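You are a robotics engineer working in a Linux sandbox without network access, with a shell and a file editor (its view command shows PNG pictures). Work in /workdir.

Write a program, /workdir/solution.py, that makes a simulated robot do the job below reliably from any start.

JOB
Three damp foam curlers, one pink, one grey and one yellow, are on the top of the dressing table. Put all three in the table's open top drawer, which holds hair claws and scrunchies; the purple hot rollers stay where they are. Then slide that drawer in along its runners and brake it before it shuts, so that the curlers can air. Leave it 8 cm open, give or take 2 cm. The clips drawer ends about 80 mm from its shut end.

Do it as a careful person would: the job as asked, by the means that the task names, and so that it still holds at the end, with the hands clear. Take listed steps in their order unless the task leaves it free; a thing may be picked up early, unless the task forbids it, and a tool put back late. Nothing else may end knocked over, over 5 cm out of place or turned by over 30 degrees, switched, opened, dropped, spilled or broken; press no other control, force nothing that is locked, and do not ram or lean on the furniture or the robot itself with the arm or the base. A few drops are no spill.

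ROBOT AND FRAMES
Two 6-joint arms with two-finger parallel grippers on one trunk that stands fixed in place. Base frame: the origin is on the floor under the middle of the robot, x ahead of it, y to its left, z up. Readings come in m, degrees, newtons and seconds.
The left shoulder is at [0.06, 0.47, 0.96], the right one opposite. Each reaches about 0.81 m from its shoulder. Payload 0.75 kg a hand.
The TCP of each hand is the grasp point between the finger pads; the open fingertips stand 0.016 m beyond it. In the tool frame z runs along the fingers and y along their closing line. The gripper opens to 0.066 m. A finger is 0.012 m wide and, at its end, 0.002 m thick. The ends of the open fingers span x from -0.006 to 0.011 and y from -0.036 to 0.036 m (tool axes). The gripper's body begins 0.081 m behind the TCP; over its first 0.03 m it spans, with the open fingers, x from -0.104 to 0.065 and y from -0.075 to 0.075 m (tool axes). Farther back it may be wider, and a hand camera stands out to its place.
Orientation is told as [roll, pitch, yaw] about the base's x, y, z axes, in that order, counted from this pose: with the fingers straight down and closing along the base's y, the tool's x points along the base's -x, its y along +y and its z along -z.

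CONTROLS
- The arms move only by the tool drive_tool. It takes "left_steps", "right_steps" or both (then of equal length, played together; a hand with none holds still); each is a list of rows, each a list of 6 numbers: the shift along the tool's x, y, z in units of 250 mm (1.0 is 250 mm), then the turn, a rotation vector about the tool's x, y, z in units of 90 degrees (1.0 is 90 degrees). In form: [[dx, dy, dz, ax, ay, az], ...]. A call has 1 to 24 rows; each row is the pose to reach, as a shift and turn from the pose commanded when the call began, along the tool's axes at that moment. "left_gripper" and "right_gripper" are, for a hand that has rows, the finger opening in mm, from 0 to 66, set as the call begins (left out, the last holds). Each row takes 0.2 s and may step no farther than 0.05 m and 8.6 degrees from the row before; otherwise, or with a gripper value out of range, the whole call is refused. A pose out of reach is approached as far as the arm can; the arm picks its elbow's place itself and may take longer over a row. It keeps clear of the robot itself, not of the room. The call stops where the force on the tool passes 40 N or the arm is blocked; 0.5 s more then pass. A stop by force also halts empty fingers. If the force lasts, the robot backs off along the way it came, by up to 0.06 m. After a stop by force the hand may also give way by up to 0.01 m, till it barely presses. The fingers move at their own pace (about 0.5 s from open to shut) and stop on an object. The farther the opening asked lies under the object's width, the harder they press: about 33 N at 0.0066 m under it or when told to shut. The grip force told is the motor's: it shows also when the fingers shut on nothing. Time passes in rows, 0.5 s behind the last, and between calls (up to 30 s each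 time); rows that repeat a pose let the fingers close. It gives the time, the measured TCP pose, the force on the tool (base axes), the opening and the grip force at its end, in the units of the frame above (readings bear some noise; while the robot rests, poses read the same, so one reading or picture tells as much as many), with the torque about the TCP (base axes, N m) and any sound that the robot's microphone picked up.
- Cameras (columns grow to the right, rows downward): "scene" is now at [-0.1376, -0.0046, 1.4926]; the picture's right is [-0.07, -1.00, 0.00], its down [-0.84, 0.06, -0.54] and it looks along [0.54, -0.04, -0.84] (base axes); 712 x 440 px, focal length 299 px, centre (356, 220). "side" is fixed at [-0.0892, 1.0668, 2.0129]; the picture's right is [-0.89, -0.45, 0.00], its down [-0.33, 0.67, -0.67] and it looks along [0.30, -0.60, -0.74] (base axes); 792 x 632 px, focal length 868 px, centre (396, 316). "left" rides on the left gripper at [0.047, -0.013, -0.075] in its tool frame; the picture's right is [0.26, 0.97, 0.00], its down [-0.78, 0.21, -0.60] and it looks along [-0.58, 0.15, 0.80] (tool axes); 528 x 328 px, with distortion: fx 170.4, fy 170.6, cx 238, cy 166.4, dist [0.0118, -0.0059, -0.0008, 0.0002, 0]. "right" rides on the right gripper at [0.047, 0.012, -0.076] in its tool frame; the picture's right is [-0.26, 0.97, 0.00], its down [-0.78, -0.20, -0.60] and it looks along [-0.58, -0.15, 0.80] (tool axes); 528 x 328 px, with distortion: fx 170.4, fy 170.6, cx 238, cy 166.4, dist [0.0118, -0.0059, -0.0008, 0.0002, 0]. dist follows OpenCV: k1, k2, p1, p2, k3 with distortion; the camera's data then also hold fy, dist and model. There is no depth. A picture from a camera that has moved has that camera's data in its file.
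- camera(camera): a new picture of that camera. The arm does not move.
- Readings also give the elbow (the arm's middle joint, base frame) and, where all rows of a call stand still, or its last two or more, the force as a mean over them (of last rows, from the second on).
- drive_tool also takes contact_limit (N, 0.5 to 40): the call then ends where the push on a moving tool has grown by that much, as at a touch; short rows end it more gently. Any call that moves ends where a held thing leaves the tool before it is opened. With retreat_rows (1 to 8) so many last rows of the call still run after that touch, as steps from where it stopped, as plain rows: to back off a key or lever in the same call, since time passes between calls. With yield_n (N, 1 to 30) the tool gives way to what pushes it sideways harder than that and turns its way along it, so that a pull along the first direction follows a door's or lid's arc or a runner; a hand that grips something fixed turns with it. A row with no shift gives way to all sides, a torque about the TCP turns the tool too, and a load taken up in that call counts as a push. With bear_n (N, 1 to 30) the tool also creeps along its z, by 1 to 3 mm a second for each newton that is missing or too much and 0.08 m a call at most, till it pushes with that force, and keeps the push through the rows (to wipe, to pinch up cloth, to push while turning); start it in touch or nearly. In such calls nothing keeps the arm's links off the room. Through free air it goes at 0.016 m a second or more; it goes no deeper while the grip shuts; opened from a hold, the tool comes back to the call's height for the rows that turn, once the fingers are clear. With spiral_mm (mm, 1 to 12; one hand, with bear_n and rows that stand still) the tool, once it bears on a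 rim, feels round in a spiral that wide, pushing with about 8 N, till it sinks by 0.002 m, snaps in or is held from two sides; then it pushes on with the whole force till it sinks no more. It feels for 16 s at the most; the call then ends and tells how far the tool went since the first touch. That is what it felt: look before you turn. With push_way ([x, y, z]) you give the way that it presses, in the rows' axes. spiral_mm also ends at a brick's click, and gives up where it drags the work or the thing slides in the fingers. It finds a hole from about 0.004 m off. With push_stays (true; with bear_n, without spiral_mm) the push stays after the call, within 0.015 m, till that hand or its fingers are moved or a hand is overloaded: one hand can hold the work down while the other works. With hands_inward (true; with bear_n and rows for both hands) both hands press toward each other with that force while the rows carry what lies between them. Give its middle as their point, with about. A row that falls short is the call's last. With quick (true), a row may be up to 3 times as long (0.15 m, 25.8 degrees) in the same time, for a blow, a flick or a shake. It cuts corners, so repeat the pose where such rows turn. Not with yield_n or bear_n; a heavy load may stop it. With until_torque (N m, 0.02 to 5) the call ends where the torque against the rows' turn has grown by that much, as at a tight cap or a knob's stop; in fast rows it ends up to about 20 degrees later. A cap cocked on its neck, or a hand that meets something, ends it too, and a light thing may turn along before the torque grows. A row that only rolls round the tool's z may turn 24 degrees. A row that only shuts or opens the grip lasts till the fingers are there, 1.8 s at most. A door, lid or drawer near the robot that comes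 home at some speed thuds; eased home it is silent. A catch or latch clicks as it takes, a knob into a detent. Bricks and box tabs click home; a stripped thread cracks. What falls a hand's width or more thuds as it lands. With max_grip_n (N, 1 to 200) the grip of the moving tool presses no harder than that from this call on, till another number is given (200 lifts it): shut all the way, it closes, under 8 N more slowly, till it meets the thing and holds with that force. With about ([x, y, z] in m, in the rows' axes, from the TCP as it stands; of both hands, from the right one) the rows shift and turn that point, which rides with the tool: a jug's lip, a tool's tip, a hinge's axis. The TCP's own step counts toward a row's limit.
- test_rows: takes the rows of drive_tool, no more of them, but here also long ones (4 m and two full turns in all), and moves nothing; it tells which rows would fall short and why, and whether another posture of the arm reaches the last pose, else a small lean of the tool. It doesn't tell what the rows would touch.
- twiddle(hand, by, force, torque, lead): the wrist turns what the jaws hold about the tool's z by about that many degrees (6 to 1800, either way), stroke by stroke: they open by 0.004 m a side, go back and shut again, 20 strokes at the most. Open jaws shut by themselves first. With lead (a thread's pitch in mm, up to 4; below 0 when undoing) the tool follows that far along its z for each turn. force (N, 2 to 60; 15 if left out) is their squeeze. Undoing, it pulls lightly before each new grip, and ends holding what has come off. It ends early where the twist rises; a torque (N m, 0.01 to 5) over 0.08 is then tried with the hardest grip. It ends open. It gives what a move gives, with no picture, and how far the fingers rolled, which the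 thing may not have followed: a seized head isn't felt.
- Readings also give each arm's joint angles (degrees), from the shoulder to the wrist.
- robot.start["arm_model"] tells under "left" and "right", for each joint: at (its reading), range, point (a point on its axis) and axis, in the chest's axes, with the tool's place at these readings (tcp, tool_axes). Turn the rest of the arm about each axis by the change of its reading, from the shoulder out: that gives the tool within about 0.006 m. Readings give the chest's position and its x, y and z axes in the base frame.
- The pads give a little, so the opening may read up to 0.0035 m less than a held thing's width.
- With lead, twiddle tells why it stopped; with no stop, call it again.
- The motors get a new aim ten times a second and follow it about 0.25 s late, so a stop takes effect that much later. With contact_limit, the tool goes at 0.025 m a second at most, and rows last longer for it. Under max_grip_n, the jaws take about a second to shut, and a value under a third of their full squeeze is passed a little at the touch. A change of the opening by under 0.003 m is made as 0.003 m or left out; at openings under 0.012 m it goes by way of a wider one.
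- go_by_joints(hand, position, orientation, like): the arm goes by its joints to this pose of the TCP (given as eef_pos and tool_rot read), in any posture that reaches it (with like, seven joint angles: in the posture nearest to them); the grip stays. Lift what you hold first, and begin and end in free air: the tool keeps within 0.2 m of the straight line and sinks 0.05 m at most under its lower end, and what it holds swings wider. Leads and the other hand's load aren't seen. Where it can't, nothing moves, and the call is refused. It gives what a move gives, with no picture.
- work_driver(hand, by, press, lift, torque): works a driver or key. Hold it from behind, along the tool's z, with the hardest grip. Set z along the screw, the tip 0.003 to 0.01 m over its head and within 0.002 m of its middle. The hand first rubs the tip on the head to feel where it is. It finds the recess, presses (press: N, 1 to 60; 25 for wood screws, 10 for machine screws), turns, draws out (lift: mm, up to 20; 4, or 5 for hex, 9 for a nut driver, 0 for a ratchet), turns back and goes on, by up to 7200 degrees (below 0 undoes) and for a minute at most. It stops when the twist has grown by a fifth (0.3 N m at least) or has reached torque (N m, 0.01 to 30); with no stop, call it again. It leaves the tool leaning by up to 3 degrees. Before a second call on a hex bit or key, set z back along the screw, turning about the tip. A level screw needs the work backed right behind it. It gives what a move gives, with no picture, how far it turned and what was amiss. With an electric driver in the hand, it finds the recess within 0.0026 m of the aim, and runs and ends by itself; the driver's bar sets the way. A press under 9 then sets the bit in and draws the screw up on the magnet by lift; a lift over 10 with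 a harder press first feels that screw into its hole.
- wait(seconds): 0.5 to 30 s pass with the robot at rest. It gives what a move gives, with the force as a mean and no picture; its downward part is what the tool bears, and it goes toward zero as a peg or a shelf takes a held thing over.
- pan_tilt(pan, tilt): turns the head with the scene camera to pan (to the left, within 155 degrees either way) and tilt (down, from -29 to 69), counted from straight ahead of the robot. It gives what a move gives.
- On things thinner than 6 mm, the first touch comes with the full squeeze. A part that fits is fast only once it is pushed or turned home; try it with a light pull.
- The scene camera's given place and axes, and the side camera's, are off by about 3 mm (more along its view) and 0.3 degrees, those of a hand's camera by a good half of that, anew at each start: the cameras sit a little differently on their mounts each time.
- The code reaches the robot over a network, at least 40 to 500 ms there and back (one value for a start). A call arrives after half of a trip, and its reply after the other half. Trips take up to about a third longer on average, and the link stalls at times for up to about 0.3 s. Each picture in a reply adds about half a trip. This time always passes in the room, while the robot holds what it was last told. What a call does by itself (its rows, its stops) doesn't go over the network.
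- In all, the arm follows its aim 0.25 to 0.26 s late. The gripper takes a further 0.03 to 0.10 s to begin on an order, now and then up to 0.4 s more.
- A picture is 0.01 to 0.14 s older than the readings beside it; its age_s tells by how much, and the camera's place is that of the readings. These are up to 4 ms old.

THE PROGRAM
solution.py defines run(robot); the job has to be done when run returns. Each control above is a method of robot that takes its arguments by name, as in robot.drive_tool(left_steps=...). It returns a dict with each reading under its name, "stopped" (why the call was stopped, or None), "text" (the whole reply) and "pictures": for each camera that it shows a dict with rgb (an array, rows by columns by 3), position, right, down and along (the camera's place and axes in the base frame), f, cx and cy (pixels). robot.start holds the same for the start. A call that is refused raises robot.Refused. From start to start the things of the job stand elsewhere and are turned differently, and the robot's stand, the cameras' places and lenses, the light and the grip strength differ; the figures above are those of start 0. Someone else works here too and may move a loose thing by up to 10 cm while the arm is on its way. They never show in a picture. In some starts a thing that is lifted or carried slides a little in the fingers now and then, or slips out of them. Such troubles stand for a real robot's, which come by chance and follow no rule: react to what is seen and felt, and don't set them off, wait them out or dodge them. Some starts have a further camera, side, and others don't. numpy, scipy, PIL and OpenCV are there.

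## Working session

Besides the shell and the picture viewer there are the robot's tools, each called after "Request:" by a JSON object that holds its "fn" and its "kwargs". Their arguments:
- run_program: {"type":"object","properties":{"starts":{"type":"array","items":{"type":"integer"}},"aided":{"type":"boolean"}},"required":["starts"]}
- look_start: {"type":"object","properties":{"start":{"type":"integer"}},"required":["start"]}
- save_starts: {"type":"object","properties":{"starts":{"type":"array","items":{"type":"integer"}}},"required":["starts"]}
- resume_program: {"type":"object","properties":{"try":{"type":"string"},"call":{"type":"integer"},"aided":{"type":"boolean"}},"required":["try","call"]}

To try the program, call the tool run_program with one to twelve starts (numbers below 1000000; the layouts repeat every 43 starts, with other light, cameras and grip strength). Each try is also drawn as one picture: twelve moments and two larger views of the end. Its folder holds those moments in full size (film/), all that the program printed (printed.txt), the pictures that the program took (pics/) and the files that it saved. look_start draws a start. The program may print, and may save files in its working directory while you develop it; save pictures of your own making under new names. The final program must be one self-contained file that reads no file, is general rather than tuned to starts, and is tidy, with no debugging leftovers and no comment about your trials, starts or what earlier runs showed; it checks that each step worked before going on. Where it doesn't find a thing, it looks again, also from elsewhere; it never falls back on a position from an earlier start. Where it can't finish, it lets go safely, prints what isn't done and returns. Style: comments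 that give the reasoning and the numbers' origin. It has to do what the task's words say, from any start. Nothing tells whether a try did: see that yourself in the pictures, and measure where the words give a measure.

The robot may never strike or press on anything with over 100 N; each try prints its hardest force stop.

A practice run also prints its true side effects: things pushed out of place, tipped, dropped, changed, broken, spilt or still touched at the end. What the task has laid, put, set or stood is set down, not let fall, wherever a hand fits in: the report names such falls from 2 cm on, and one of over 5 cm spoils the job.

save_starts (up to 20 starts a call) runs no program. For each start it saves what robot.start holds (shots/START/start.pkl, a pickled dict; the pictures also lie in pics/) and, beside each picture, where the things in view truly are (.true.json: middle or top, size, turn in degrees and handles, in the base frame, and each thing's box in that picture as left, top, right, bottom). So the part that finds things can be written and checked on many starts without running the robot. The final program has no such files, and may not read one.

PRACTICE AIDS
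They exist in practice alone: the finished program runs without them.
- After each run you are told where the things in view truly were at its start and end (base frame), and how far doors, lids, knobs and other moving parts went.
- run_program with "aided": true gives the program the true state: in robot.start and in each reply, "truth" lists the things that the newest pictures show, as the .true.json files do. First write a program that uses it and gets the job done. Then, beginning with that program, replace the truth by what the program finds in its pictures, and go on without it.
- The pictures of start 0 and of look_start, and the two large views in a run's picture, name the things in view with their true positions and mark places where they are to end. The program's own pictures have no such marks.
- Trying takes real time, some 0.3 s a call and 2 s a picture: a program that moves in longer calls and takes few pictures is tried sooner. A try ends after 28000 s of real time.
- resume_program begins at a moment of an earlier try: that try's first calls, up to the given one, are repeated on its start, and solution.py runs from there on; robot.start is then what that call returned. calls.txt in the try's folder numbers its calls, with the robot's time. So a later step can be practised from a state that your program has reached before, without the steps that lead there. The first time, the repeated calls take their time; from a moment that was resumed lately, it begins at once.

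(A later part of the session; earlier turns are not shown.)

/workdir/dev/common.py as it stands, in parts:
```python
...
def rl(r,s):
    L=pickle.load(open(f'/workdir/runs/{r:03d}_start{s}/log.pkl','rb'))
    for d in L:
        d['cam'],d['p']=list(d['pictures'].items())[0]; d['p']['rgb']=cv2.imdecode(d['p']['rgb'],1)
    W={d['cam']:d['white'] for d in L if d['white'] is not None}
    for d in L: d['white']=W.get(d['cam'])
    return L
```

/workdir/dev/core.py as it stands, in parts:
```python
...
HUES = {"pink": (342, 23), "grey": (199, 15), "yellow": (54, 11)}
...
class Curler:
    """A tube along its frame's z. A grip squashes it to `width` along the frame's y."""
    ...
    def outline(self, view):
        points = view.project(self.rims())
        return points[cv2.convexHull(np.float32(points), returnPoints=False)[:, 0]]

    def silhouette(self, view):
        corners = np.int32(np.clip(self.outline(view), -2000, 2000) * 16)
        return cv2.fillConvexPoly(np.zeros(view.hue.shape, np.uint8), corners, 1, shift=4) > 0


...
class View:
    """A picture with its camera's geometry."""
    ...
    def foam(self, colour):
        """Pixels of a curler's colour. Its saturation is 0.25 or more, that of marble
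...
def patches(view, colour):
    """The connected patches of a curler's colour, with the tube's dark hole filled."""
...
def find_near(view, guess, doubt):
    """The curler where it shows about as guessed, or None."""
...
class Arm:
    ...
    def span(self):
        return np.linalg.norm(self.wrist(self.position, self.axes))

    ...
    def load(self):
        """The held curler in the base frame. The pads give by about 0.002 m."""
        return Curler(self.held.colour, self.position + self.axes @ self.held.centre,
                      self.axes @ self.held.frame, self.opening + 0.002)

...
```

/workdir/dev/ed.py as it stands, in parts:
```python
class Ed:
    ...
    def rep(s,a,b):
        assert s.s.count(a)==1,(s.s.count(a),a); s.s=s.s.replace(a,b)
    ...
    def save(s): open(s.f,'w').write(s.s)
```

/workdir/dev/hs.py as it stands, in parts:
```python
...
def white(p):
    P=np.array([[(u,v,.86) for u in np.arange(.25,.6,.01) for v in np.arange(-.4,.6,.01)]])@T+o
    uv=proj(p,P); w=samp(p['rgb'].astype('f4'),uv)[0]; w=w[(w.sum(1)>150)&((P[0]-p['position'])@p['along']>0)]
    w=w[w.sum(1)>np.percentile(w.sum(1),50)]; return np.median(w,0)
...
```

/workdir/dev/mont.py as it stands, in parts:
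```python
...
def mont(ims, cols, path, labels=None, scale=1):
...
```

```bash
cd /workdir/dev && cat > h2.py <<'E'
from common import *; from core import *
from scipy.ndimage import binary_erosion
import re
def runs():
    for f in sorted(glob.glob('/workdir/runs/*/log.pkl')):
        r,s=map(int,re.findall(r'\d+',f.split('/')[-2]))
        if r>=9 and r not in (10,11,13): yield r,s
def G(d):
    g,doubt=d['guess']; return Curler(g['colour'],g['centre'],g['frame'],g['width']),doubt
if __name__=='__main__':
  for r,s in runs():
    L=rl(r,s); H={}
    for d in L:
        if 'guess' not in d: continue
        g,doubt=G(d); v=View(d['p'],d['white']); c=find_near(v,g,doubt)
        if c is None or c.match<.85: c=g
        m=binary_erosion(c.silhouette(v),iterations=5)&(v.chroma>.07)&(v.saturation>.16)
        mid=HUES[g.colour][0]; h=(v.hue[m]-mid+180)%360-180+mid
        if m.sum()>200: H.setdefault((d['cam'],g.colour),[]).append(np.percentile(h,[5,50,95]))
    for cam in('left','right'):
        w=[d['white'] for d in L if d['cam']==cam]
        if not w: continue
        print(r,s,cam[0],None if w[0] is None else np.int32(w[0]),*[f'{c[0]} {np.int32(np.median(H[cam,c],0))}' if (cam,c) in H else '-' for c in HUES])
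E
time python3 h2.py
```

```text
9 0 l [198 175 161] p [337 341 346] g [195 198 202] y [46 48 50]
9 0 r [205 189 173] p [326 336 347] g [197 201 203] y [45 49 54]
9 1 l [176 165 146] p [333 338 346] g [198 201 203] y [47 49 52]
9 1 r [195 172 145] p [322 327 346] - -
9 14 l [241 204 168] p [339 344 349] g [196 199 202] y [45 47 48]
9 14 r [254 254 236] p [333 346 352] g [193 200 201] -
9 19 l [194 179 166] p [329 333 342] g [200 201 202] y [48 51 52]
9 19 r [158 147 135] p [323 332 341] g [200 201 203] y [46 51 55]
9 21 l [202 188 181] p [338 341 346] g [196 198 200] y [44 48 50]
9 39 l [231 213 186] p [340 345 354] g [196 199 201] y [44 45 47]
12 10 l [226 214 195] p [326 332 344] g [201 203 204] y [46 50 53]
12 11 l [237 201 172] p [335 339 345] g [198 199 201] y [46 50 51]
12 11 r [194 179 165] p [317 338 352] - y [40 49 66]
12 15 l [196 185 173] p [331 337 344] g [197 201 204] y [46 48 51]
12 15 r [226 198 176] p [323 335 345] g [199 203 206] y [43 48 53]
12 22 l [200 188 175] p [339 342 345] g [195 198 202] y [47 48 50]
12 22 r [199 195 176] p [329 340 347] g [195 199 202] y [45 48 52]
12 27 l [196 179 159] p [333 336 339] g [197 200 202] y [46 48 50]
12 27 r [196 186 171] p [323 334 343] g [199 201 203] y [46 50 55]
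12 30 l [181 171 162] p [333 337 341] g [199 201 203] y [47 49 51]
12 31 l [206 191 170] p [333 337 344] g [198 200 201] y [46 49 50]
12 31 r [214 188 163] p [324 335 345] g [199 202 204] -
12 7 l [201 196 192] p [332 337 342] g [198 201 203] y [46 49 51]
12 7 r [195 186 174] p [324 334 342] g [200 202 204] y [46 50 54]
14 11 l [238 202 172] p [335 340 348] g [198 199 201] y [46 48 50]
14 11 r [245 227 210] - g [199 201 204] y [41 49 64]
14 12 l [152 139 133] p [332 341 346] g [197 199 203] y [45 48 49]
14 23 l [234 219 200] p [337 341 346] g [197 201 203] y [44 46 47]
14 33 l [238 225 207] p [333 340 347] g [195 199 203] y [47 49 51]
14 4 l [210 203 190] p [325 330 346] g [196 201 202] y [48 50 53]
14 4 r [208 196 182] - g [199 201 204] y [46 51 55]
14 9 l [192 172 158] p [332 335 341] g [200 202 203] y [46 50 51]
15 45 l [201 191 180] - - y [47 48 50]
15 47 l [182 170 155] p [334 338 343] g [196 199 202] y [47 50 52]
15 47 r [195 175 158] p [325 333 344] g [197 201 203] y [43 49 55]
15 48 l [218 204 184] p [337 341 346] g [197 199 201] y [46 47 50]
15 48 r [206 186 168] p [322 338 348] g [197 201 204] y [41 48 54]
15 49 l [187 171 155] p [328 331 336] g [200 201 203] y [47 50 52]
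15 49 r [211 195 179] p [319 331 339] g [200 202 205] y [47 52 56]
15 51 l [206 192 177] p [337 342 345] g [196 199 201] y [46 47 50]
15 51 r [196 179 160] p [325 333 352] g [196 200 203] y [44 51 55]
15 54 l [195 182 160] p [338 342 346] g [193 197 200] y [47 49 50]
15 54 r [235 199 169] p [326 340 352] g [198 201 203] y [44 48 53]
15 56 l [243 228 204] p [339 341 344] g [197 198 200] y [45 48 49]
15 56 r [225 208 185] p [321 337 351] g [196 200 203] y [41 49 62]
15 59 l [228 207 181] p [337 343 348] g [194 199 202] y [47 49 51]
15 59 r [221 200 173] p [327 341 350] - y [41 47 51]
15 60 l [226 213 209] p [335 341 347] g [197 200 203] y [46 47 50]
15 60 r [188 178 169] p [325 336 349] g [195 201 203] y [43 48 53]
15 61 l [206 192 176] p [336 339 345] g [199 200 201] y [46 49 50]
15 61 r [232 227 215] p [324 329 344] g [198 201 203] y [46 51 56]
15 68 l [199 181 158] p [324 330 343] g [198 202 203] y [49 52 54]
15 68 r [233 216 189] p [314 332 342] g [200 203 205] y [45 50 57]
15 75 l [192 178 161] p [336 340 349] g [197 199 201] y [46 48 50]
15 75 r [241 222 201] - g [200 201 203] -
16 45 l [200 190 179] p [337 341 345] g [197 199 200] y [47 49 50]
16 45 r [229 210 192] p [327 339 347] g [198 201 203] -
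16 63 l [228 213 195] p [338 341 346] g [195 198 202] y [45 48 50]
16 63 r [205 192 179] p [328 337 345] - y [45 48 55]
16 67 l [207 208 203] p [332 335 338] g [198 201 203] y [48 49 51]
16 67 r [214 199 188] - g [199 201 204] y [45 50 54]
16 69 l [228 215 210] p [336 340 347] g [197 200 202] y [45 47 49]
16 69 r [254 254 254] p [330 341 344] g [188 201 203] y [42 47 59]
16 71 l [208 187 165] p [333 338 347] g [199 201 203] y [46 50 52]
16 71 r [184 165 145] - g [198 202 205] y [43 50 55]
16 72 l [207 197 177] p [334 339 346] g [199 201 202] y [46 49 50]
16 72 r [194 180 157] p [326 336 345] g [198 201 203] y [46 49 53]
16 77 l [222 201 177] p [316 324 341] g [203 205 206] y [48 52 54]
16 77 r [229 219 196] p [311 326 332] g [202 204 207] y [46 51 58]
16 78 l [217 206 187] p [324 327 335] g [202 203 204] y [48 51 53]
16 78 r [232 221 200] - g [201 204 207] y [45 50 55]
real	0m35.857s
user	0m36.186s
sys	0m0.445s
```

```bash
cd /workdir/runs && python3 - <<'E'
import glob,re
for f in sorted(glob.glob('01[2456]*/trace.txt')):
    T=[l.split() for l in open(f) if ' fingers ' in l or 'line_up' in l]
    out=[]
    for i,l in enumerate(T):
        if l[2]=='fingers' and l[1]=='r' and l[3]=='(0,)' and float(l[4])<.03 and float(l[4])>.008:
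            s=f'{float(l[4])*1e3:.0f}/{float(l[5])*1e3:.1f}'
            for m in T[i+1:i+5]:
                if m[2]!='fingers' or m[1]!='l': break
                s+=f' {float(m[4])*1e3:.0f}({float(m[6]):.0f}N)/{float(m[5])*1e3:.1f}'
            out.append(s)
    if out: print(f[:11],' | '.join(out))
E
grep -n "stay put" -r 016_start71/printed.txt; grep -n "approach<pick" -A3 016_start71/trace.txt | cut -c1-170 | grep -v "^--" | sed -n 1,75p
```

```text
012_start11 20/29.4 24(6N)/24.8 29(6N)/19.8 66(0N)/19.5 | 19/29.0 25(7N)/23.4 30(4N)/19.8 66(0N)/19.5
012_start15 20/29.2 27(10N)/22.4 66(0N)/21.0 | 21/29.0 26(10N)/23.2 30(0N)/21.8 66(0N)/21.2 | 21/29.6 26(7N)/25.2 30(4N)/21.6 66(0N)/20.8
012_start22 20/26.7 25(8N)/23.0 30(4N)/20.2 66(0N)/19.7 | 20/28.1 25(8N)/23.1 30(4N)/19.6 66(0N)/19.7 | 18/31.8 23(8N)/29.4 29(7N)/23.2 66(0N)/20.9
012_start27 20/30.1 25(9N)/27.8 30(4N)/22.1 66(0N)/20.2 | 20/27.8 25(7N)/22.5 28(3N)/20.7 66(0N)/20.7 | 19/29.9 24(9N)/24.8 28(1N)/20.9 66(0N)/20.2
012_start31 21/26.9 26(8N)/22.6 30(0N)/21.5 66(0N)/21.1 | 20/26.9 25(8N)/22.6 29(2N)/21.8 66(0N)/21.5
012_start7/ 21/28.3 25(0N)/25.2 30(9N)/21.6 66(0N)/21.3 | 21/27.9 27(8N)/24.2 31(4N)/21.5 66(0N)/20.8 | 19/31.9 24(7N)/29.3 28(0N)/24.2 31(0N)/21.6 66(0N)/21.5
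014_start11 20/29.7 25(8N)/24.8 31(5N)/20.5 66(0N)/20.5 | 18/30.4 23(8N)/26.1 28(0N)/22.4 66(0N)/20.5
014_start4/ 22/31.1 28(10N)/28.3 32(2N)/24.1 66(0N)/22.7 | 21/27.6 27(8N)/24.1 25(11N)/23.4 29(2N)/22.0 66(0N)/22.0
015_start47 24/29.2 29(10N)/25.9 32(0N)/22.7 66(0N)/22.0 | 20/29.5 25(8N)/25.2 30(7N)/21.2 66(0N)/20.9 | 21/30.2 27(9N)/26.3 31(1N)/22.3 66(0N)/21.2
015_start48 17/31.4 22(9N)/29.0 27(7N)/22.5 66(0N)/20.6 | 20/27.3 25(8N)/22.5 29(0N)/20.2 66(0N)/19.7 | 19/27.4 24(7N)/22.7 28(0N)/20.7 66(0N)/19.9
015_start49 21/26.8 26(8N)/23.1 31(2N)/20.9 66(0N)/20.2 | 20/29.9 25(6N)/25.3 30(7N)/20.2 66(0N)/20.2 | 19/28.2 25(8N)/23.5 29(4N)/20.2 66(0N)/20.0
015_start51 21/30.1 26(8N)/25.2 32(4N)/21.3 66(0N)/21.3 | 21/27.3 26(5N)/23.1 30(3N)/19.9 66(0N)/18.9 | 21/29.0 26(6N)/24.5 30(1N)/20.6 66(0N)/19.9
015_start54 20/30.4 26(9N)/27.8 29(1N)/22.7 66(0N)/20.8 | 17/32.6 25(8N)/28.2 27(1N)/26.2 29(3N)/21.8 66(0N)/21.1 | 18/31.0 23(7N)/27.5 28(7N)/22.4 66(0N)/21.1
015_start56 20/27.6 25(8N)/24.6 29(6N)/21.3 66(0N)/20.7 | 20/27.0 25(8N)/21.9 29(1N)/20.1 66(0N)/19.8 | 18/30.9 24(10N)/27.6 28(7N)/22.5 66(0N)/20.7
015_start59 20/27.8 26(8N)/23.5 30(5N)/20.8 66(0N)/20.0 | 20/28.4 26(8N)/24.0 31(7N)/21.1 66(0N)/20.3
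015_start60 18/31.6 24(9N)/27.9 28(0N)/21.5 66(0N)/20.0 | 20/28.7 25(5N)/24.1 30(3N)/20.8 66(0N)/20.9 | 22/28.6 27(8N)/23.4 30(0N)/21.2 66(0N)/20.9
015_start61 17/40.0 17(3N)/37.2 22(5N)/34.8 26(3N)/28.3 65(0N)/23.1 | 18/29.4 23(10N)/25.0 27(7N)/20.8 66(0N)/20.8 | 18/29.1 23(6N)/25.0 27(5N)/21.1 66(0N)/20.8
015_start68 20/29.6 25(11N)/27.4 29(5N)/22.8 66(0N)/21.7 | 19/28.9 24(7N)/24.7 29(4N)/20.5 66(0N)/19.8 | 21/27.4 26(9N)/23.9 30(2N)/22.0 66(0N)/20.9
015_start75 16/32.3 23(10N)/29.5 27(7N)/21.4 66(0N)/20.2
016_start45 22/27.8 27(7N)/23.5 31(4N)/20.6 66(0N)/20.7 | 21/27.6 26(4N)/24.6 30(2N)/21.5 66(0N)/20.7
016_start63 17/30.8 24(8N)/27.4 28(3N)/21.3 66(0N)/20.3 | 17/36.1 22(7N)/27.2 27(10N)/20.3 66(0N)/19.0
016_start67 21/28.1 26(8N)/23.7 31(6N)/20.9 66(0N)/20.9 | 22/28.1 28(9N)/23.9 32(2N)/20.6 66(0N)/20.6
016_start69 20/31.5 29(11N)/25.0 32(0N)/20.8 66(0N)/20.5 | 20/28.6 24(6N)/23.4 29(2N)/20.3 66(0N)/19.8 | 20/30.4 26(9N)/27.6 31(3N)/20.3 66(0N)/19.5
016_start71 22/28.2 28(8N)/24.4 31(0N)/21.2 66(0N)/20.4 | 21/27.6 25(7N)/24.4 29(0N)/22.4 66(0N)/21.2
016_start72 20/29.5 25(8N)/25.4 29(2N)/22.0 66(0N)/21.1 | 20/30.1 25(8N)/24.5 30(4N)/21.7 66(0N)/21.1 | 21/30.1 26(7N)/23.9 30(0N)/20.8 65(0N)/20.5
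016_start77 21/25.7 25(7N)/21.6 29(2N)/20.6 66(0N)/20.9 | 20/24.2 25(3N)/24.0 30(1N)/24.0 64(0N)/24.0 | 21/25.9 26(8N)/22.6 29(2N)/21.1 66(0N)/21.1
016_start78 20/27.4 26(8N)/23.6 30(4N)/19.8 66(0N)/20.1 | 20/28.9 27(12N)/26.2 31(4N)/20.5 66(0N)/19.8
1:Trying again: the curlers do not stay put.
16:18.1 l approach<pick at [  54  374 1016] err [4.6 4.3 1.6] 1deg F [-16   6  -3] op 0.066 q [22 16 80  0 53  0] 
17:19.4 l approach<pick at [ 59 366 991] err [-7.9 -0.1 -3.8] 1deg F [ 4 -1  6] op 0.066 q [23 18 84  0 46  0] 
18-  [pic 2 left] 
19-     find_resting pink [ 31.1 243.2 892.3] tilt 3 m 0.90 tool [  27.4 -124.4   98. ] [31.9 -3.9] vs true [ 4.8 -1.7  1.3] tilt 0 
20-     find_resting grey [ 29.1 447.7 893.7] tilt 88 m 0.96 tool [103.5  59.8  52.1] [-54.   73.8] vs true [-11.8  -3.5   2.7] tilt 0 
22:21.7 l approach<pick at [ 54 367 999] err [10.4 -1.6 18. ] 2deg F [-7  2 -7] op 0.066 q [23 18 81  0 51  0] 
23-     plan_grasp left pink pitch 30 swing 0 open 0.066 score 30.0 
24-     plan_grasp left grey pitch 32 swing 57 open 0.066 score 30.0 
25-     plan_grasp left yellow pitch 30 swing -0 open 0.066 score 30.0 
29:24.9 l approach<pick at [ -17  411 1021] err [-1.5  1.3 -0.6] 0deg F [-5  5 -9] op 0.066 q [ 35  12  87 -32  74  83] 
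30:26.2 l approach<pick at [-16 408 993] err [ -9.3  -2.5 -14.5] 2deg F [ 3 -2  6] op 0.066 q [ 35  13  91 -33  68  87] 
31-  [pic 3 left] 
32-     find_resting pink 0.86 None 
33-     find_resting grey [ 31.6 458.1 883.4] tilt 2 m 0.97 tool [  1.7  12.1 129.4] [34.2  3.1] vs true [-9.7  7.  -7.6] tilt 0 
35:28.1 l approach<pick at [ -18  409 1007] err [ 7.9  0.3 10.3] 1deg F [-8  6 -6] op 0.066 q [ 35  13  88 -32  73  83] 
36-     plan_grasp left pink pitch 30 swing 0 open 0.066 score 30.0 
37-     plan_grasp left grey pitch 25 swing 15 open 0.066 score 27.2 
38-     plan_grasp left yellow pitch 30 swing -0 open 0.066 score 30.0 
42:31.3 l approach<pick at [  40  371 1028] err [-2.1  1.3 -8.2] 0deg F [-17   6  -7] op 0.066 q [23 13 83  0 52  0] 
43:32.6 l approach<pick at [ 44 368 989] err [-5.7  0.1 -3.7] 1deg F [ 3 -2  7] op 0.066 q [23 15 88  0 45  0] 
44-  [pic 4 left] 
45-     find_resting pink [ 32.2 242.7 891.6] tilt 3 m 0.93 tool [  12.3 -118.1  107.6] [33.  -2.7] vs true [ 6.  -2.2  0.6] tilt 0 
46-     find_resting grey [ 24.8 445.8 898.4] tilt 87 m 0.95 tool [91.3 60.9 51.9] [-64.8  75.8] vs true [-16.   -5.5   7.4] tilt 0 
48:34.8 l approach<pick at [  40  371 1000] err [11.   0.7 16.4] 2deg F [-6  2 -9] op 0.066 q [23 15 85  0 50  0] 
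49-     plan_grasp left pink pitch 30 swing 0 open 0.066 score 30.0 
50-     plan_grasp left grey pitch 32 swing 52 open 0.066 score 30.0 
51-     plan_grasp left yellow pitch 30 swing 0 open 0.066 score 30.0 
55:37.8 l approach<pick at [ -25  411 1018] err [ 1.3 -1.2  1.3] 1deg F [-2  3 -8] op 0.066 q [ 35   9  91 -32  70  78] 
56:39.1 l approach<pick at [-24 410 998] err [ -9.5  -2.7 -15.9] 2deg F [ 3 -3  7] op 0.066 q [ 35   9  95 -33  65  83] 
57-  [pic 5 left] 
58-     find_resting pink 0.86 None 
59-     find_resting grey [ 31.  458.  883.6] tilt 1 m 0.98 tool [  1.1  13.2 135.4] [33.7  3. ] vs true [-10.3   6.9  -7.4] tilt 0 
61:41.1 l approach<pick at [ -27  413 1010] err [6.1 1.6 8. ] 1deg F [-10   6  -6] op 0.066 q [ 35   9  92 -32  69  80] 
62-44.5 l park<survey at [-228  721 1131] err [ 0.6  0.4 -1. ] 1deg F [ -7  -5 -13] op 0.066 q [-34 -21  98   1 103 -34] 
63-  [pic 6 scene] 
64-     find_table (array([ 518.1, -110.9]), 2.4, 0.212) 
74:50.8 l approach<pick at [  53  374 1014] err [5.7 4.4 3.1] 1deg F [-16   7  -4] op 0.066 q [22 16 80  0 53  0] 
75:52.1 l approach<pick at [ 59 367 992] err [-7.6  0.7 -5.1] 1deg F [ 3 -1  6] op 0.066 q [22 17 84  0 46  0] 
76-  [pic 7 left] 
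77-     find_resting pink [ 31.2 242.9 892.4] tilt 3 m 0.92 tool [  27.1 -125.4   99.3] [32.2 -4.2] vs true [ 5.1 -2.   1.4] tilt 0 
78-     find_resting grey [ 28.7 447.7 893.7] tilt 89 m 0.96 tool [103.7  58.8  52.9] [-55.4  73.2] vs true [-12.   -3.4   2.7] tilt 0 
80:54.4 l approach<pick at [  53  368 1001] err [10.4 -0.7 14.9] 2deg F [-10   4  -7] op 0.066 q [23 17 81  0 52  0] 
81-     plan_grasp left pink pitch 30 swing 0 open 0.066 score 30.0 
82-     plan_grasp left grey pitch 32 swing 55 open 0.066 score 30.0 
83-     plan_grasp left yellow pitch 30 swing 0 open 0.066 score 30.0 
87:57.4 l approach<pick at [ -19  410 1016] err [ 2.  -0.8  2.3] 1deg F [-4  3 -8] op 0.066 q [ 35  12  88 -32  72  81] 
88:58.7 l approach<pick at [-17 410 993] err [ -9.6  -1.8 -14.6] 2deg F [ 2 -2  6] op 0.066 q [ 35  12  93 -33  67  86] 
89-  [pic 8 left] 
90-     find_resting pink 0.86 None 
91-     find_resting grey [ 31.6 458.1 883.5] tilt 2 m 0.98 tool [  1.6  12.3 129.3] [34.   3.5] vs true [-9.6  7.1 -7.5] tilt 0 
93:60.6 l approach<pick at [ -20  413 1010] err [5.1 2.4 8.5] 1deg F [-11   8  -6] op 0.066 q [ 35  12  89 -32  72  82] 
94-     plan_grasp left pink pitch 30 swing 0 open 0.066 score 30.0 
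95-     plan_grasp left grey pitch 25 swing 15 open 0.066 score 27.1 
96-     plan_grasp left yellow pitch 30 swing 0 open 0.066 score 30.0 
100:63.6 l approach<pick at [  42  368 1023] err [-1.5 -1.2 -3.5] 0deg F [-16   7  -5] op 0.066 q [23 14 83  0 52  0] 
101:64.9 l approach<pick at [ 45 366 989] err [-6.7 -1.1 -4.1] 1deg F [ 3 -1  7] op 0.066 q [23 15 87  0 45  0] 
102-  [pic 9 left] 
103-     find_resting pink [ 32.  242.9 891.2] tilt 3 m 0.93 tool [  14.6 -117.1  106. ] [32.7 -3.3] vs true [ 5.9 -1.9  0.2] tilt 0 
104-     find_resting grey [ 36.7 453.5 884.4] tilt 1 m 0.99 tool [93.8 74.2 66.5] [31.4 -0.4] vs true [-4.3  2.7 -6.6] tilt 0 
123:81.0 l approach<pick at [   0  282 1017] err [ 6.4  5.2 -0.8] 2deg F [-15  10  -4] op 0.066 q [34 16 80 -1 53  0] 
124:82.2 l approach<pick at [  6 272 990] err [-7.9  1.1 -2.9] 1deg F [ 4 -2  7] op 0.066 q [34 18 83  0 47  0] 
125-  [pic 12 left] 
126-     find_resting pink [ 26.9 248.3 886.3] tilt 4 m 0.98 tool [ 27.   -7.9 105.1] [31.8 -5.5] vs true [ 0.6  3.2 -4.7] tilt 0 
127-     find_resting grey 0.86 None 
170:135.3 l approach<pick at [  83  312 1012] err [7.3 4.7 3.9] 2deg F [-20  10  -5] op 0.0498 q [26 28 62  0 60  0] 
171:136.4 l approach<pick at [ 89 305 991] err [-7.9  1.5 -4.5] 1deg F [ 4 -1  6] op 0.0498 q [27 29 66  0 53  0] 
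172-  [pic 18 left] 
173-     find_resting grey 0.86 None 
174-     find_resting yellow [108.8 285.5 891.3] tilt 4 m 0.96 tool [29.1 -8.4 99.9] [30.5 -5.2] vs true [-4.2  4.8  0.3] tilt 0 
241:240.1 l approach<pick at [   4  453 1013] err [6.5 6.8 4.2] 2deg F [-14   6  -3] op 0.066 q [ 24   6  95 -22  57  48] 
242:241.2 l approach<pick at [ 15 445 992] err [-8.1 -3.4 -4.7] 1deg F [3 0 7] op 0.066 q [ 24   8  98 -24  51  52] 
243-  [pic 29 left] 
244-     find_resting grey [ 39.5 457.1 881.2] tilt 4 m 0.98 tool [ 34.4   6.5 108.7] [34.5 -2. ] vs true [-1.8  6.5 -9.8] tilt 0 
245-243.7 l close_in<pick at [ 16 449 942] err [-0.1 -2.7  1. ] 0deg F [ 2 -2  6] op 0.066 q [ 23  11 103 -27  44  56] 
```

```bash
cd /workdir/dev && cp core.py core_old.py && python3 - <<'E'
from ed import Ed
e=Ed()
e.rep('''# Hues (degrees: middle and spread) once the marble is balanced to white. They end
# short of the hot rollers (302), the hair dryer (10) and the drawer's wood (36).
# Beside the warm marble the grey curler looks bluish.
HUES = {"pink": (342, 23), "grey": (199, 15), "yellow": (54, 11)}''',
'''# Ranges of hue (degrees) once the marble is balanced to white. They end short of the
# hot rollers (302), the hair dryer (370) and the drawer's wood (36). Beside the warm
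# marble the grey curler looks bluish.
HUES = {"pink": (319, 365), "grey": (184, 216), "yellow": (43, 65)}''')
e.rep('''    def foam(self, colour):
        """Pixels of a curler's colour. Its saturation is 0.25 or more, that of marble
        and paint under 0.08; the limit on chroma keeps the grain of black things out.
        The lit rim is paler, and counts where it borders on the full colour."""
        middle, spread = HUES[colour]
        off = abs((self.hue - middle + 180) % 360 - 180) - spread
''','''    def foam(self, colour, stretch=0.0):
        """Pixels of a curler's colour, its range of hue stretched downward by a share.
        Foam has a saturation of 0.25 or more, marble and paint under 0.08; the limit on
        chroma keeps the grain of black things out. The lit rim is paler, and counts
        where it borders on the full colour."""
        low, high = HUES[colour]
        low -= stretch * (high - low)
        off = abs((self.hue - (low + high) / 2 + 180) % 360 - 180) - (high - low) / 2
''')
e.span('def patches(view, colour):','def outside_by','''def patches(view, colour):
    """The connected patches of a curler's colour, with the tube's dark hole filled.

    Uneven light may carry one side's hue toward that of the things behind it. So a patch
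    also comes as grown into those hues, and the fit tells which has a curler's shape."""
    square, sure, smaller = np.ones((3, 3)), view.foam(colour), False
    for stretch in (0.0, 0.18, 0.36):
        mask = cv2.morphologyEx(np.uint8(view.foam(colour, stretch)), cv2.MORPH_CLOSE, square)
        mask = cv2.morphologyEx(np.uint8(binary_fill_holes(mask)), cv2.MORPH_OPEN, square)
        count, labels, stats, _ = cv2.connectedComponentsWithStats(mask)
        for patch in (labels == k for k in range(1, count) if stats[k, cv2.CC_STAT_AREA] >= 30):
            if sure[patch].mean() > 0.2 and (patch & smaller).sum() < 0.98 * patch.sum():
                smaller |= patch
                yield patch


''')
e.save()
E
cat ed.py; sed -n '/^def patches/,/^def fit_curler/p' core.py
cat > h3.py <<'E'
from common import *; import core, core_old, time
from h2 import runs
R=[]
for r,s in runs():
    L=rl(r,s)
    for k,d in enumerate(L):
        if 'guess' not in d: continue
        g,doubt=d['guess']; o=[]
        for M in (core_old,core):
            v=M.View(d['p'],d['white']); t=time.time(); c=M.find_near(v,M.Curler(g['colour'],g['centre'],g['frame'],g['width']),doubt); o.append((c and c.__dict__,time.time()-t))
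        R.append((r,s,k,d['cam'],g['colour'],d['tag'],o))
pickle.dump(R,open('h3.pkl','wb'))
E
cat > h4.py <<'E'
from common import *
np.set_printoptions(precision=2,suppress=True,linewidth=200)
R=pickle.load(open('h3.pkl','rb'))
m=lambda c: c['match'] if c else 0
for cam in('left','right'):
  for col in('pink','grey','yellow'):
    X=[x[-1] for x in R if x[3]==cam and x[4]==col]
    print(cam,col,len(X),*[np.percentile([m(x[i][0]) for x in X],[0,2,10,50]) for i in(0,1)],np.mean([[x[0][1],x[1][1]] for x in X],0))
for r,s,k,cam,col,tag,((a,_),(b,_)) in R:
    d=np.linalg.norm(a['centre']-b['centre'])*1000 if a and b else 99
    if d>4 or m(b)<.85: print(f'{r}:{s}:{k}',cam[0],col[0],tag[:9],f'{m(a):.2f} {m(b):.2f} {d:.0f}',end=' | ')
E
time python3 h3.py; python3 h4.py
```

```text
class Ed:
    def __init__(s,f='core.py'): s.f=f; s.s=open(f).read()
    def rep(s,a,b):
        assert s.s.count(a)==1,(s.s.count(a),a); s.s=s.s.replace(a,b)
    def span(s,a,b,new):
        assert s.s.count(a)==1,(s.s.count(a),a); i=s.s.index(a); j=s.s.index(b,i); s.s=s.s[:i]+new+s.s[j:]
    def save(s): open(s.f,'w').write(s.s)
def patches(view, colour):
    """The connected patches of a curler's colour, with the tube's dark hole filled.

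    Uneven light may carry one side's hue toward that of the things behind it. So a patch
    also comes as grown into those hues, and the fit tells which has a curler's shape."""
    square, sure, smaller = np.ones((3, 3)), view.foam(colour), False
    for stretch in (0.0, 0.18, 0.36):
        mask = cv2.morphologyEx(np.uint8(view.foam(colour, stretch)), cv2.MORPH_CLOSE, square)
        mask = cv2.morphologyEx(np.uint8(binary_fill_holes(mask)), cv2.MORPH_OPEN, square)
        count, labels, stats, _ = cv2.connectedComponentsWithStats(mask)
        for patch in (labels == k for k in range(1, count) if stats[k, cv2.CC_STAT_AREA] >= 30):
            if sure[patch].mean() > 0.2 and (patch & smaller).sum() < 0.98 * patch.sum():
                smaller |= patch
                yield patch


def outside_by(outline, points):
    """Signed distances (pixels) of points from a convex outline."""
    sides = np.roll(outline, -1, 0) - outline
    normals = sides[:, ::-1] * [1, -1] / (np.linalg.norm(sides, axis=1, keepdims=True) + 1e-9)
    return (points @ normals.T - (outline * normals).sum(1)).max(1)


def fit_curler(view, patch, guess, doubt):
left pink 170 [0.   0.78 0.95 0.98] [0.   0.88 0.96 0.98] [0.02 0.03]
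left grey 228 [0.   0.92 0.97 0.98] [0.   0.93 0.97 0.98] [0.02 0.03]
left yellow 160 [0.   0.   0.93 0.97] [0.   0.89 0.95 0.97] [0.02 0.05]
right pink 149 [0.   0.82 0.9  0.95] [0.82 0.88 0.92 0.95] [0.02 0.04]
right grey 162 [0.84 0.93 0.95 0.97] [0.84 0.93 0.95 0.97] [0.02 0.04]
right yellow 184 [0.   0.   0.82 0.94] [0.76 0.82 0.92 0.95] [0.03 0.07]
9:0:9 r y look<take 0.95 0.96 4 | 9:0:14 r y look<line 0.78 0.78 0 | 9:14:7 l y look<line 0.82 0.95 4 | 9:14:22 r g look<clos 0.96 0.98 5 | 9:39:15 l y look<clos 0.94 0.96 10 | 9:39:16 l y look<clos 0.95 0.97 5 | 9:39:19 l y look<clos 0.95 0.97 6 | 9:39:20 l y look<clos 0.96 0.97 5 | 9:39:23 l y look<line 0.00 0.94 99 | 12:11:11 r y look<line 0.82 0.82 0 | 12:11:17 r p look<take 0.82 0.84 1 | 12:30:12 l y look<line 0.88 0.90 5 | 12:7:11 r y look<line 0.83 0.83 0 | 12:7:14 l p look<clos 0.00 0.00 99 | 14:12:28 l p look<line 0.84 0.84 0 | 14:23:10 l y look<clos 0.92 0.97 10 | 14:23:11 l y look<clos 0.93 0.97 6 | 14:23:13 l y look<line 0.00 0.96 99 | 14:4:10 l g look<clos 0.00 0.00 99 | 15:45:4 l p look<clos 0.00 0.00 99 | 15:47:5 l y look<clos 0.00 0.00 99 | 15:48:11 r y look<line 0.82 0.82 0 | 15:49:3 l y look<clos 0.00 0.00 99 | 15:51:11 r y look<line 0.76 0.76 0 | 15:54:11 r y look<line 0.82 0.82 0 | 15:56:3 l y look<clos 0.96 0.96 5 | 15:56:6 r y look<take 0.85 0.95 13 | 15:61:26 l y look<clos 0.00 0.00 99 | 16:69:17 r g look<take 0.84 0.84 0 | 16:69:28 r y look<take 0.00 0.93 99 | 16:69:29 r y look<take 0.00 0.94 99 | 16:69:30 r y look<clos 0.75 0.96 32 | 16:69:31 r y look<take 0.00 0.94 99 | 16:69:32 r y look<take 0.00 0.96 99 | 16:69:33 r y look<clos 0.76 0.96 39 | 16:69:34 r y look<take 0.00 0.95 99 | 16:69:35 r y look<take 0.00 0.95 99 | 16:69:36 r y look<clos 0.00 0.94 99 | 16:69:39 l y look<clos 0.98 0.98 6 | 16:69:43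 r y look<take 0.00 0.88 99 | 16:69:44 r y look<clos 0.83 0.97 22 | 16:69:45 r y look<clos 0.88 0.97 21 | 16:69:46 r y look<clos 0.86 0.98 13 | 16:69:47 r y look<clos 0.92 0.98 7 | 16:69:48 r y look<clos 0.00 0.96 99 | 16:69:49 r y look<take 0.78 0.88 50 | 16:69:50 r y look<take 0.82 0.93 34 | 16:69:51 r y look<clos 0.86 0.94 24 | 16:69:52 r y look<clos 0.87 0.96 21 | 16:69:53 r y look<clos 0.89 0.97 12 | 16:69:54 r y look<clos 0.87 0.97 6 | 16:69:55 r y look<clos 0.81 0.95 25 | 16:69:56 r y look<clos 0.84 0.95 24 | 16:69:57 r y look<clos 0.93 0.97 5 | 16:69:58 r y look<clos 0.90 0.97 5 | 16:69:59 r y look<take 0.82 0.96 13 | 16:69:60 r y look<take 0.77 0.92 17 | 16:69:61 r y look<clos 0.86 0.96 24 | 16:69:62 r y look<clos 0.89 0.97 19 | 16:69:63 r y look<clos 0.89 0.98 7 | 16:69:64 r y look<clos 0.81 0.96 12 | 16:72:11 r y look<line 0.83 0.83 0 | 16:77:18 r p look<take 0.00 0.94 99 | 16:77:19 r p look<clos 0.86 0.92 17 | 16:77:20 r p look<clos 0.83 0.89 28 | 16:77:21 r p look<clos 0.82 0.82 0 | 
real	1m18.918s
user	1m19.775s
sys	0m1.033s
```

```bash
cd /workdir/dev && cat > pf.py <<'E'
# pf.py run:start:pic,pic ... -> montage with patches (thin) and the fit (white)
import sys
from common import *; from core import *; from mont import mont
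ims=[];lab=[]
for a in sys.argv[1:]:
    r,s,ks=a.split(':'); L=rl(int(r),int(s))
    for k in map(int,ks.split(',')):
        d=L[k]; v=View(d['p'],d['white']); im=d['p']['rgb'].copy(); g,doubt=d['guess']
        for p in patches(v,g['colour']): cv2.drawContours(im,cv2.findContours(np.uint8(p),1,2)[0],-1,(255,0,0),1)
        c=find_near(v,Curler(g['colour'],g['centre'],g['frame'],g['width']),doubt)
        if c: cv2.polylines(im,[np.int32(c.outline(v))],True,(0,255,0),1)
        ims.append(im); lab.append(f'{s}:{k} {d["cam"]} {c and round(c.match,2)}')
mont(ims,2 if len(ims)<5 else 3,'v/a.png',lab)
E
python3 pf.py 16:77:16,20,21 9:0:14 15:51:11 12:11:17 16:69:17 9:39:15 14:23:10
```

```text
(no output)
```

View /workdir/dev/v/a.png

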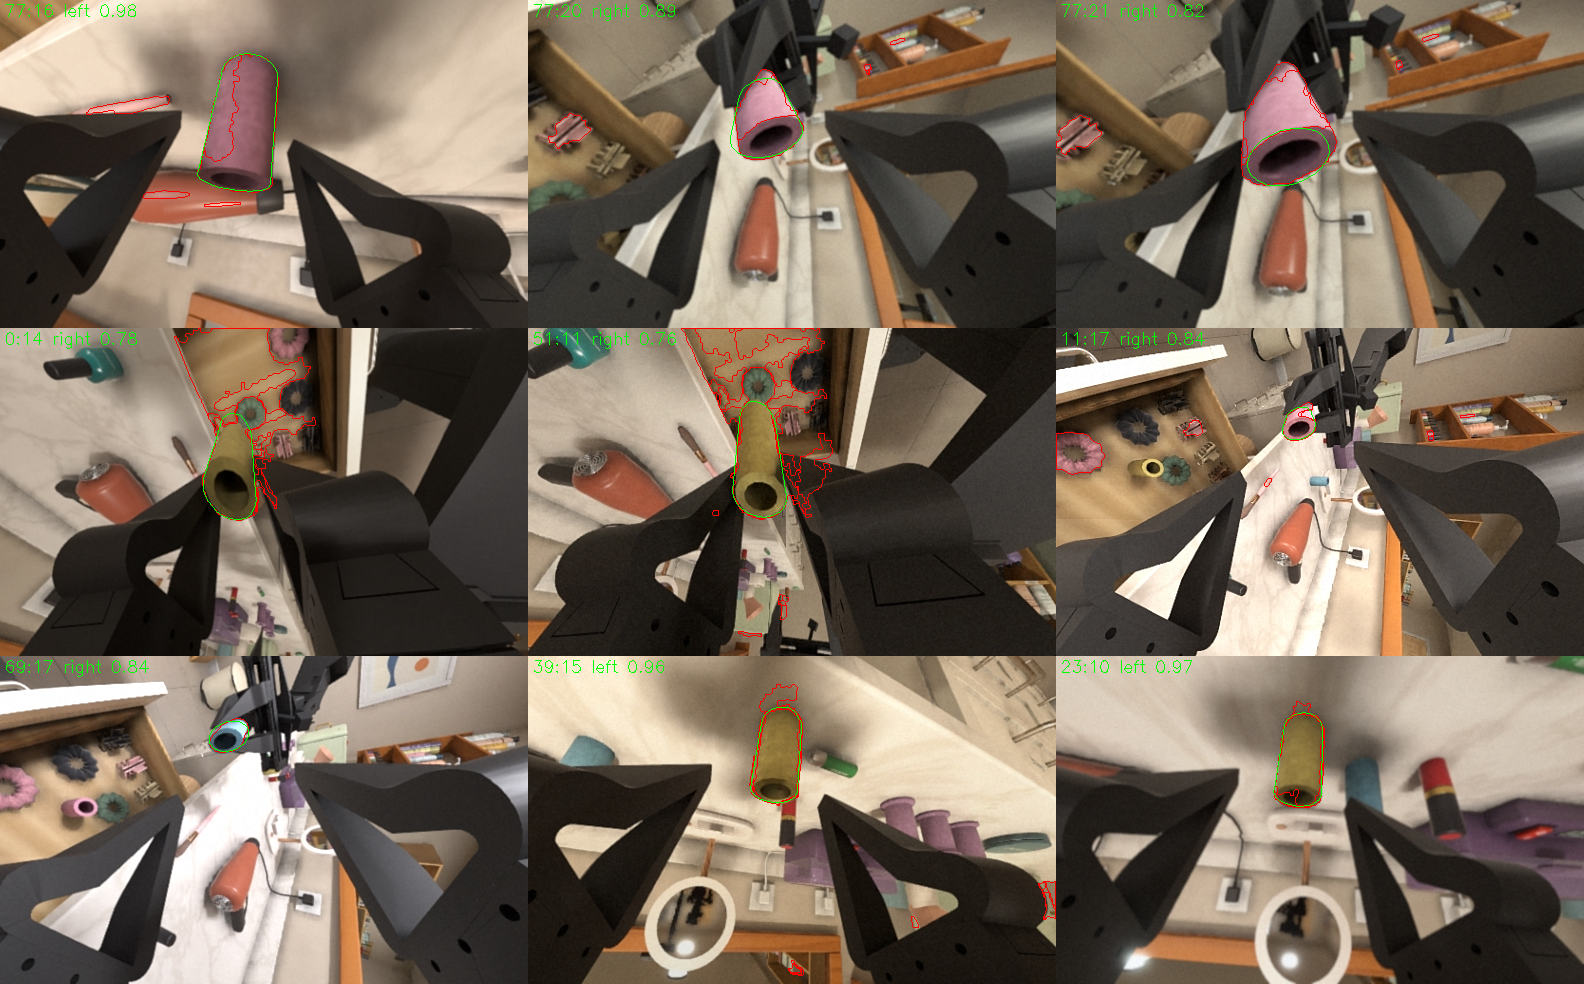

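```bash
cd /workdir/runs && grep -H TRUE 016*/trace.txt | sed 's/.trace.txt//' | cut -c1-130; python3 - <<'E'
import glob,re
for f in sorted(glob.glob('01[2456]*/trace.txt')):
    T=[l for l in open(f) if ' at [' in l]
    o=[]
    for a,b in zip(T,T[1:]):
        if 'lower<stow' in a and 'lower' not in b:
            u,v,z=map(int,re.findall(r'-?\d+',a.split(' at ')[1])[:3]); o.append(f'{a.split()[1]}{u}'+('' if z<735 else f'@{z}'))
    print(f[:11],*o,end=' | ')
E
```

```text
016_start45:TRUE left [-71.8  39.3 696.1] [ 6.7 -0.6  0.9] 14 [13.6 -1.5 -0.1] 1
016_start45:TRUE right [-80.6 -12.  694.6] [  5.4 -10.9   2.4] 169 [ 13.5 -10.8   1.4] 178
016_start45:TRUE right [-79.3 -65.9 695.4]
016_start63:TRUE left [-67.3  37.1 698.2] [-2.4  5.9 -1.2] 20 [-13.6  -3.9   0.8] 30
016_start63:TRUE right [-62.6 -15.  694.2] [ -2.3 -14.    2.8] 169 [  4.7 -13.2   1.8] 180
016_start63:TRUE right [-61.  -72.1 694.3]
016_start67:TRUE left [-69.5  42.1 691.7] [13.7 10.5  6.3] 14 [20.   1.9  4.3] 0
016_start67:TRUE right [-63.8  -1.3 694.4] [ -4.5 -10.3   2.6] 167 [  4.2 -14.    1.6] 180
016_start67:TRUE right [-64.2 -56.4 696.6] [-1.6 -8.5  0.4] 168 [  5.1 -12.1  -0.6] 180
016_start69:TRUE right [-62.6  27.4 696.8] [ 0.9 -2.5 -0.8] 169 [ 6.  -4.2 -0.8] 178
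016_start69:TRUE right [-63.6 -20.6 697.8] [ 0.3 -1.6 -0.8] 166 [ 6.4 -4.3 -1.8] 180
016_start69:TRUE right [-66.9 -64.7 696.2]
016_start71:TRUE left [-69.3  39.6 696.9] [-11.4  -6.2   2.1] 15 [ -5.6 -12.4  -0.9] 2
016_start71:TRUE right [-63.9 -17.5 697.6] [ 1.3  5.1 -2.6] 170 [ 6.3  5.9 -1.6] 178
016_start71:TRUE right [-66.7 -62.6 696.6] [-0.8  5.3 -0.6] 168 [ 6.2  5.  -0.6] 179
016_start72:TRUE right [-66.9  30.1 696.2] [ 4.9 -8.7  0.8] 166 [ 12.3 -13.   -0.2] 178
016_start72:TRUE right [-61.7 -24.3 695.5] [  9.5 -12.3   0.5] 178
016_start72:TRUE right [-64.4 -84.5 695.3]
016_start77:TRUE right [-78.8  37.3 697. ] [  3.1 -13.3  -0. ] 169 [11.1 -9.3 -1. ] 180
016_start77:TRUE right [-78.3 -13.1 695.1]
016_start78:TRUE left [-69.   39.9 697. ] [5.2 5.1 3. ] 16 [12.4 -1.7 -1. ] 1
016_start78:TRUE right [-65.3 -10.1 697.5] [ 4.2 -2.9 -0.5] 168 [10.3 -4.7 -1.5] 180
016_start78:TRUE right [-64.5 -54.7 695.7] [ 1.7 -4.4  1.3] 167 [ 9.7 -5.2  0.3] 178
012_start10 l-67 l-68 l-68 | 012_start11 r-66 r-66 | 012_start15 r-65 r-65 r-65 | 012_start22 r-69 r-66 r-69 | 012_start27 r-67 r-68 r-67 | 012_start30 l-69 l-68 l-69 | 012_start31 l-67 r-69 r-70 | 012_start7/ r-66 r-67 r-69 | 014_start11 r-67 r-68 | 014_start12 l-70 l-62 | 014_start23 l-67 | 014_start33 l-63 l-69 l-61@784 l-72 | 014_start4/ r-71 r-69 | 014_start9/ l-66 l-65 | 015_start45 l-63@797 l-63@797 | 015_start47 r-67 r-67 r-69 | 015_start48 r-69 r-68 r-69 | 015_start49 r-68 r-68 r-68 | 015_start51 r-67 r-66 r-70 | 015_start54 r-67 r-73 r-70 | 015_start56 r-68 r-66 r-66 | 015_start59 l-64 r-70 r-70 | 015_start60 r-70 r-67 r-70 | 015_start61 r-70 r-70 r-69 | 015_start68 r-70 r-70 r-66 | 015_start75 l-63 l-65 r-70 | 016_start45 l-71 r-63@773 r-81 r-61@773 r-79 | 016_start63 l-70 r-68 r-68 | 016_start67 l-73 r-69 r-68 | 016_start69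 r-66 r-66 r-67 | 016_start71 l-72 r-65 r-69 | 016_start72 r-69 r-66 r-68 | 016_start77 r-64@775 r-78 r-64@775 r-80 | 016_start78 l-72 r-68 r-68 | 
```

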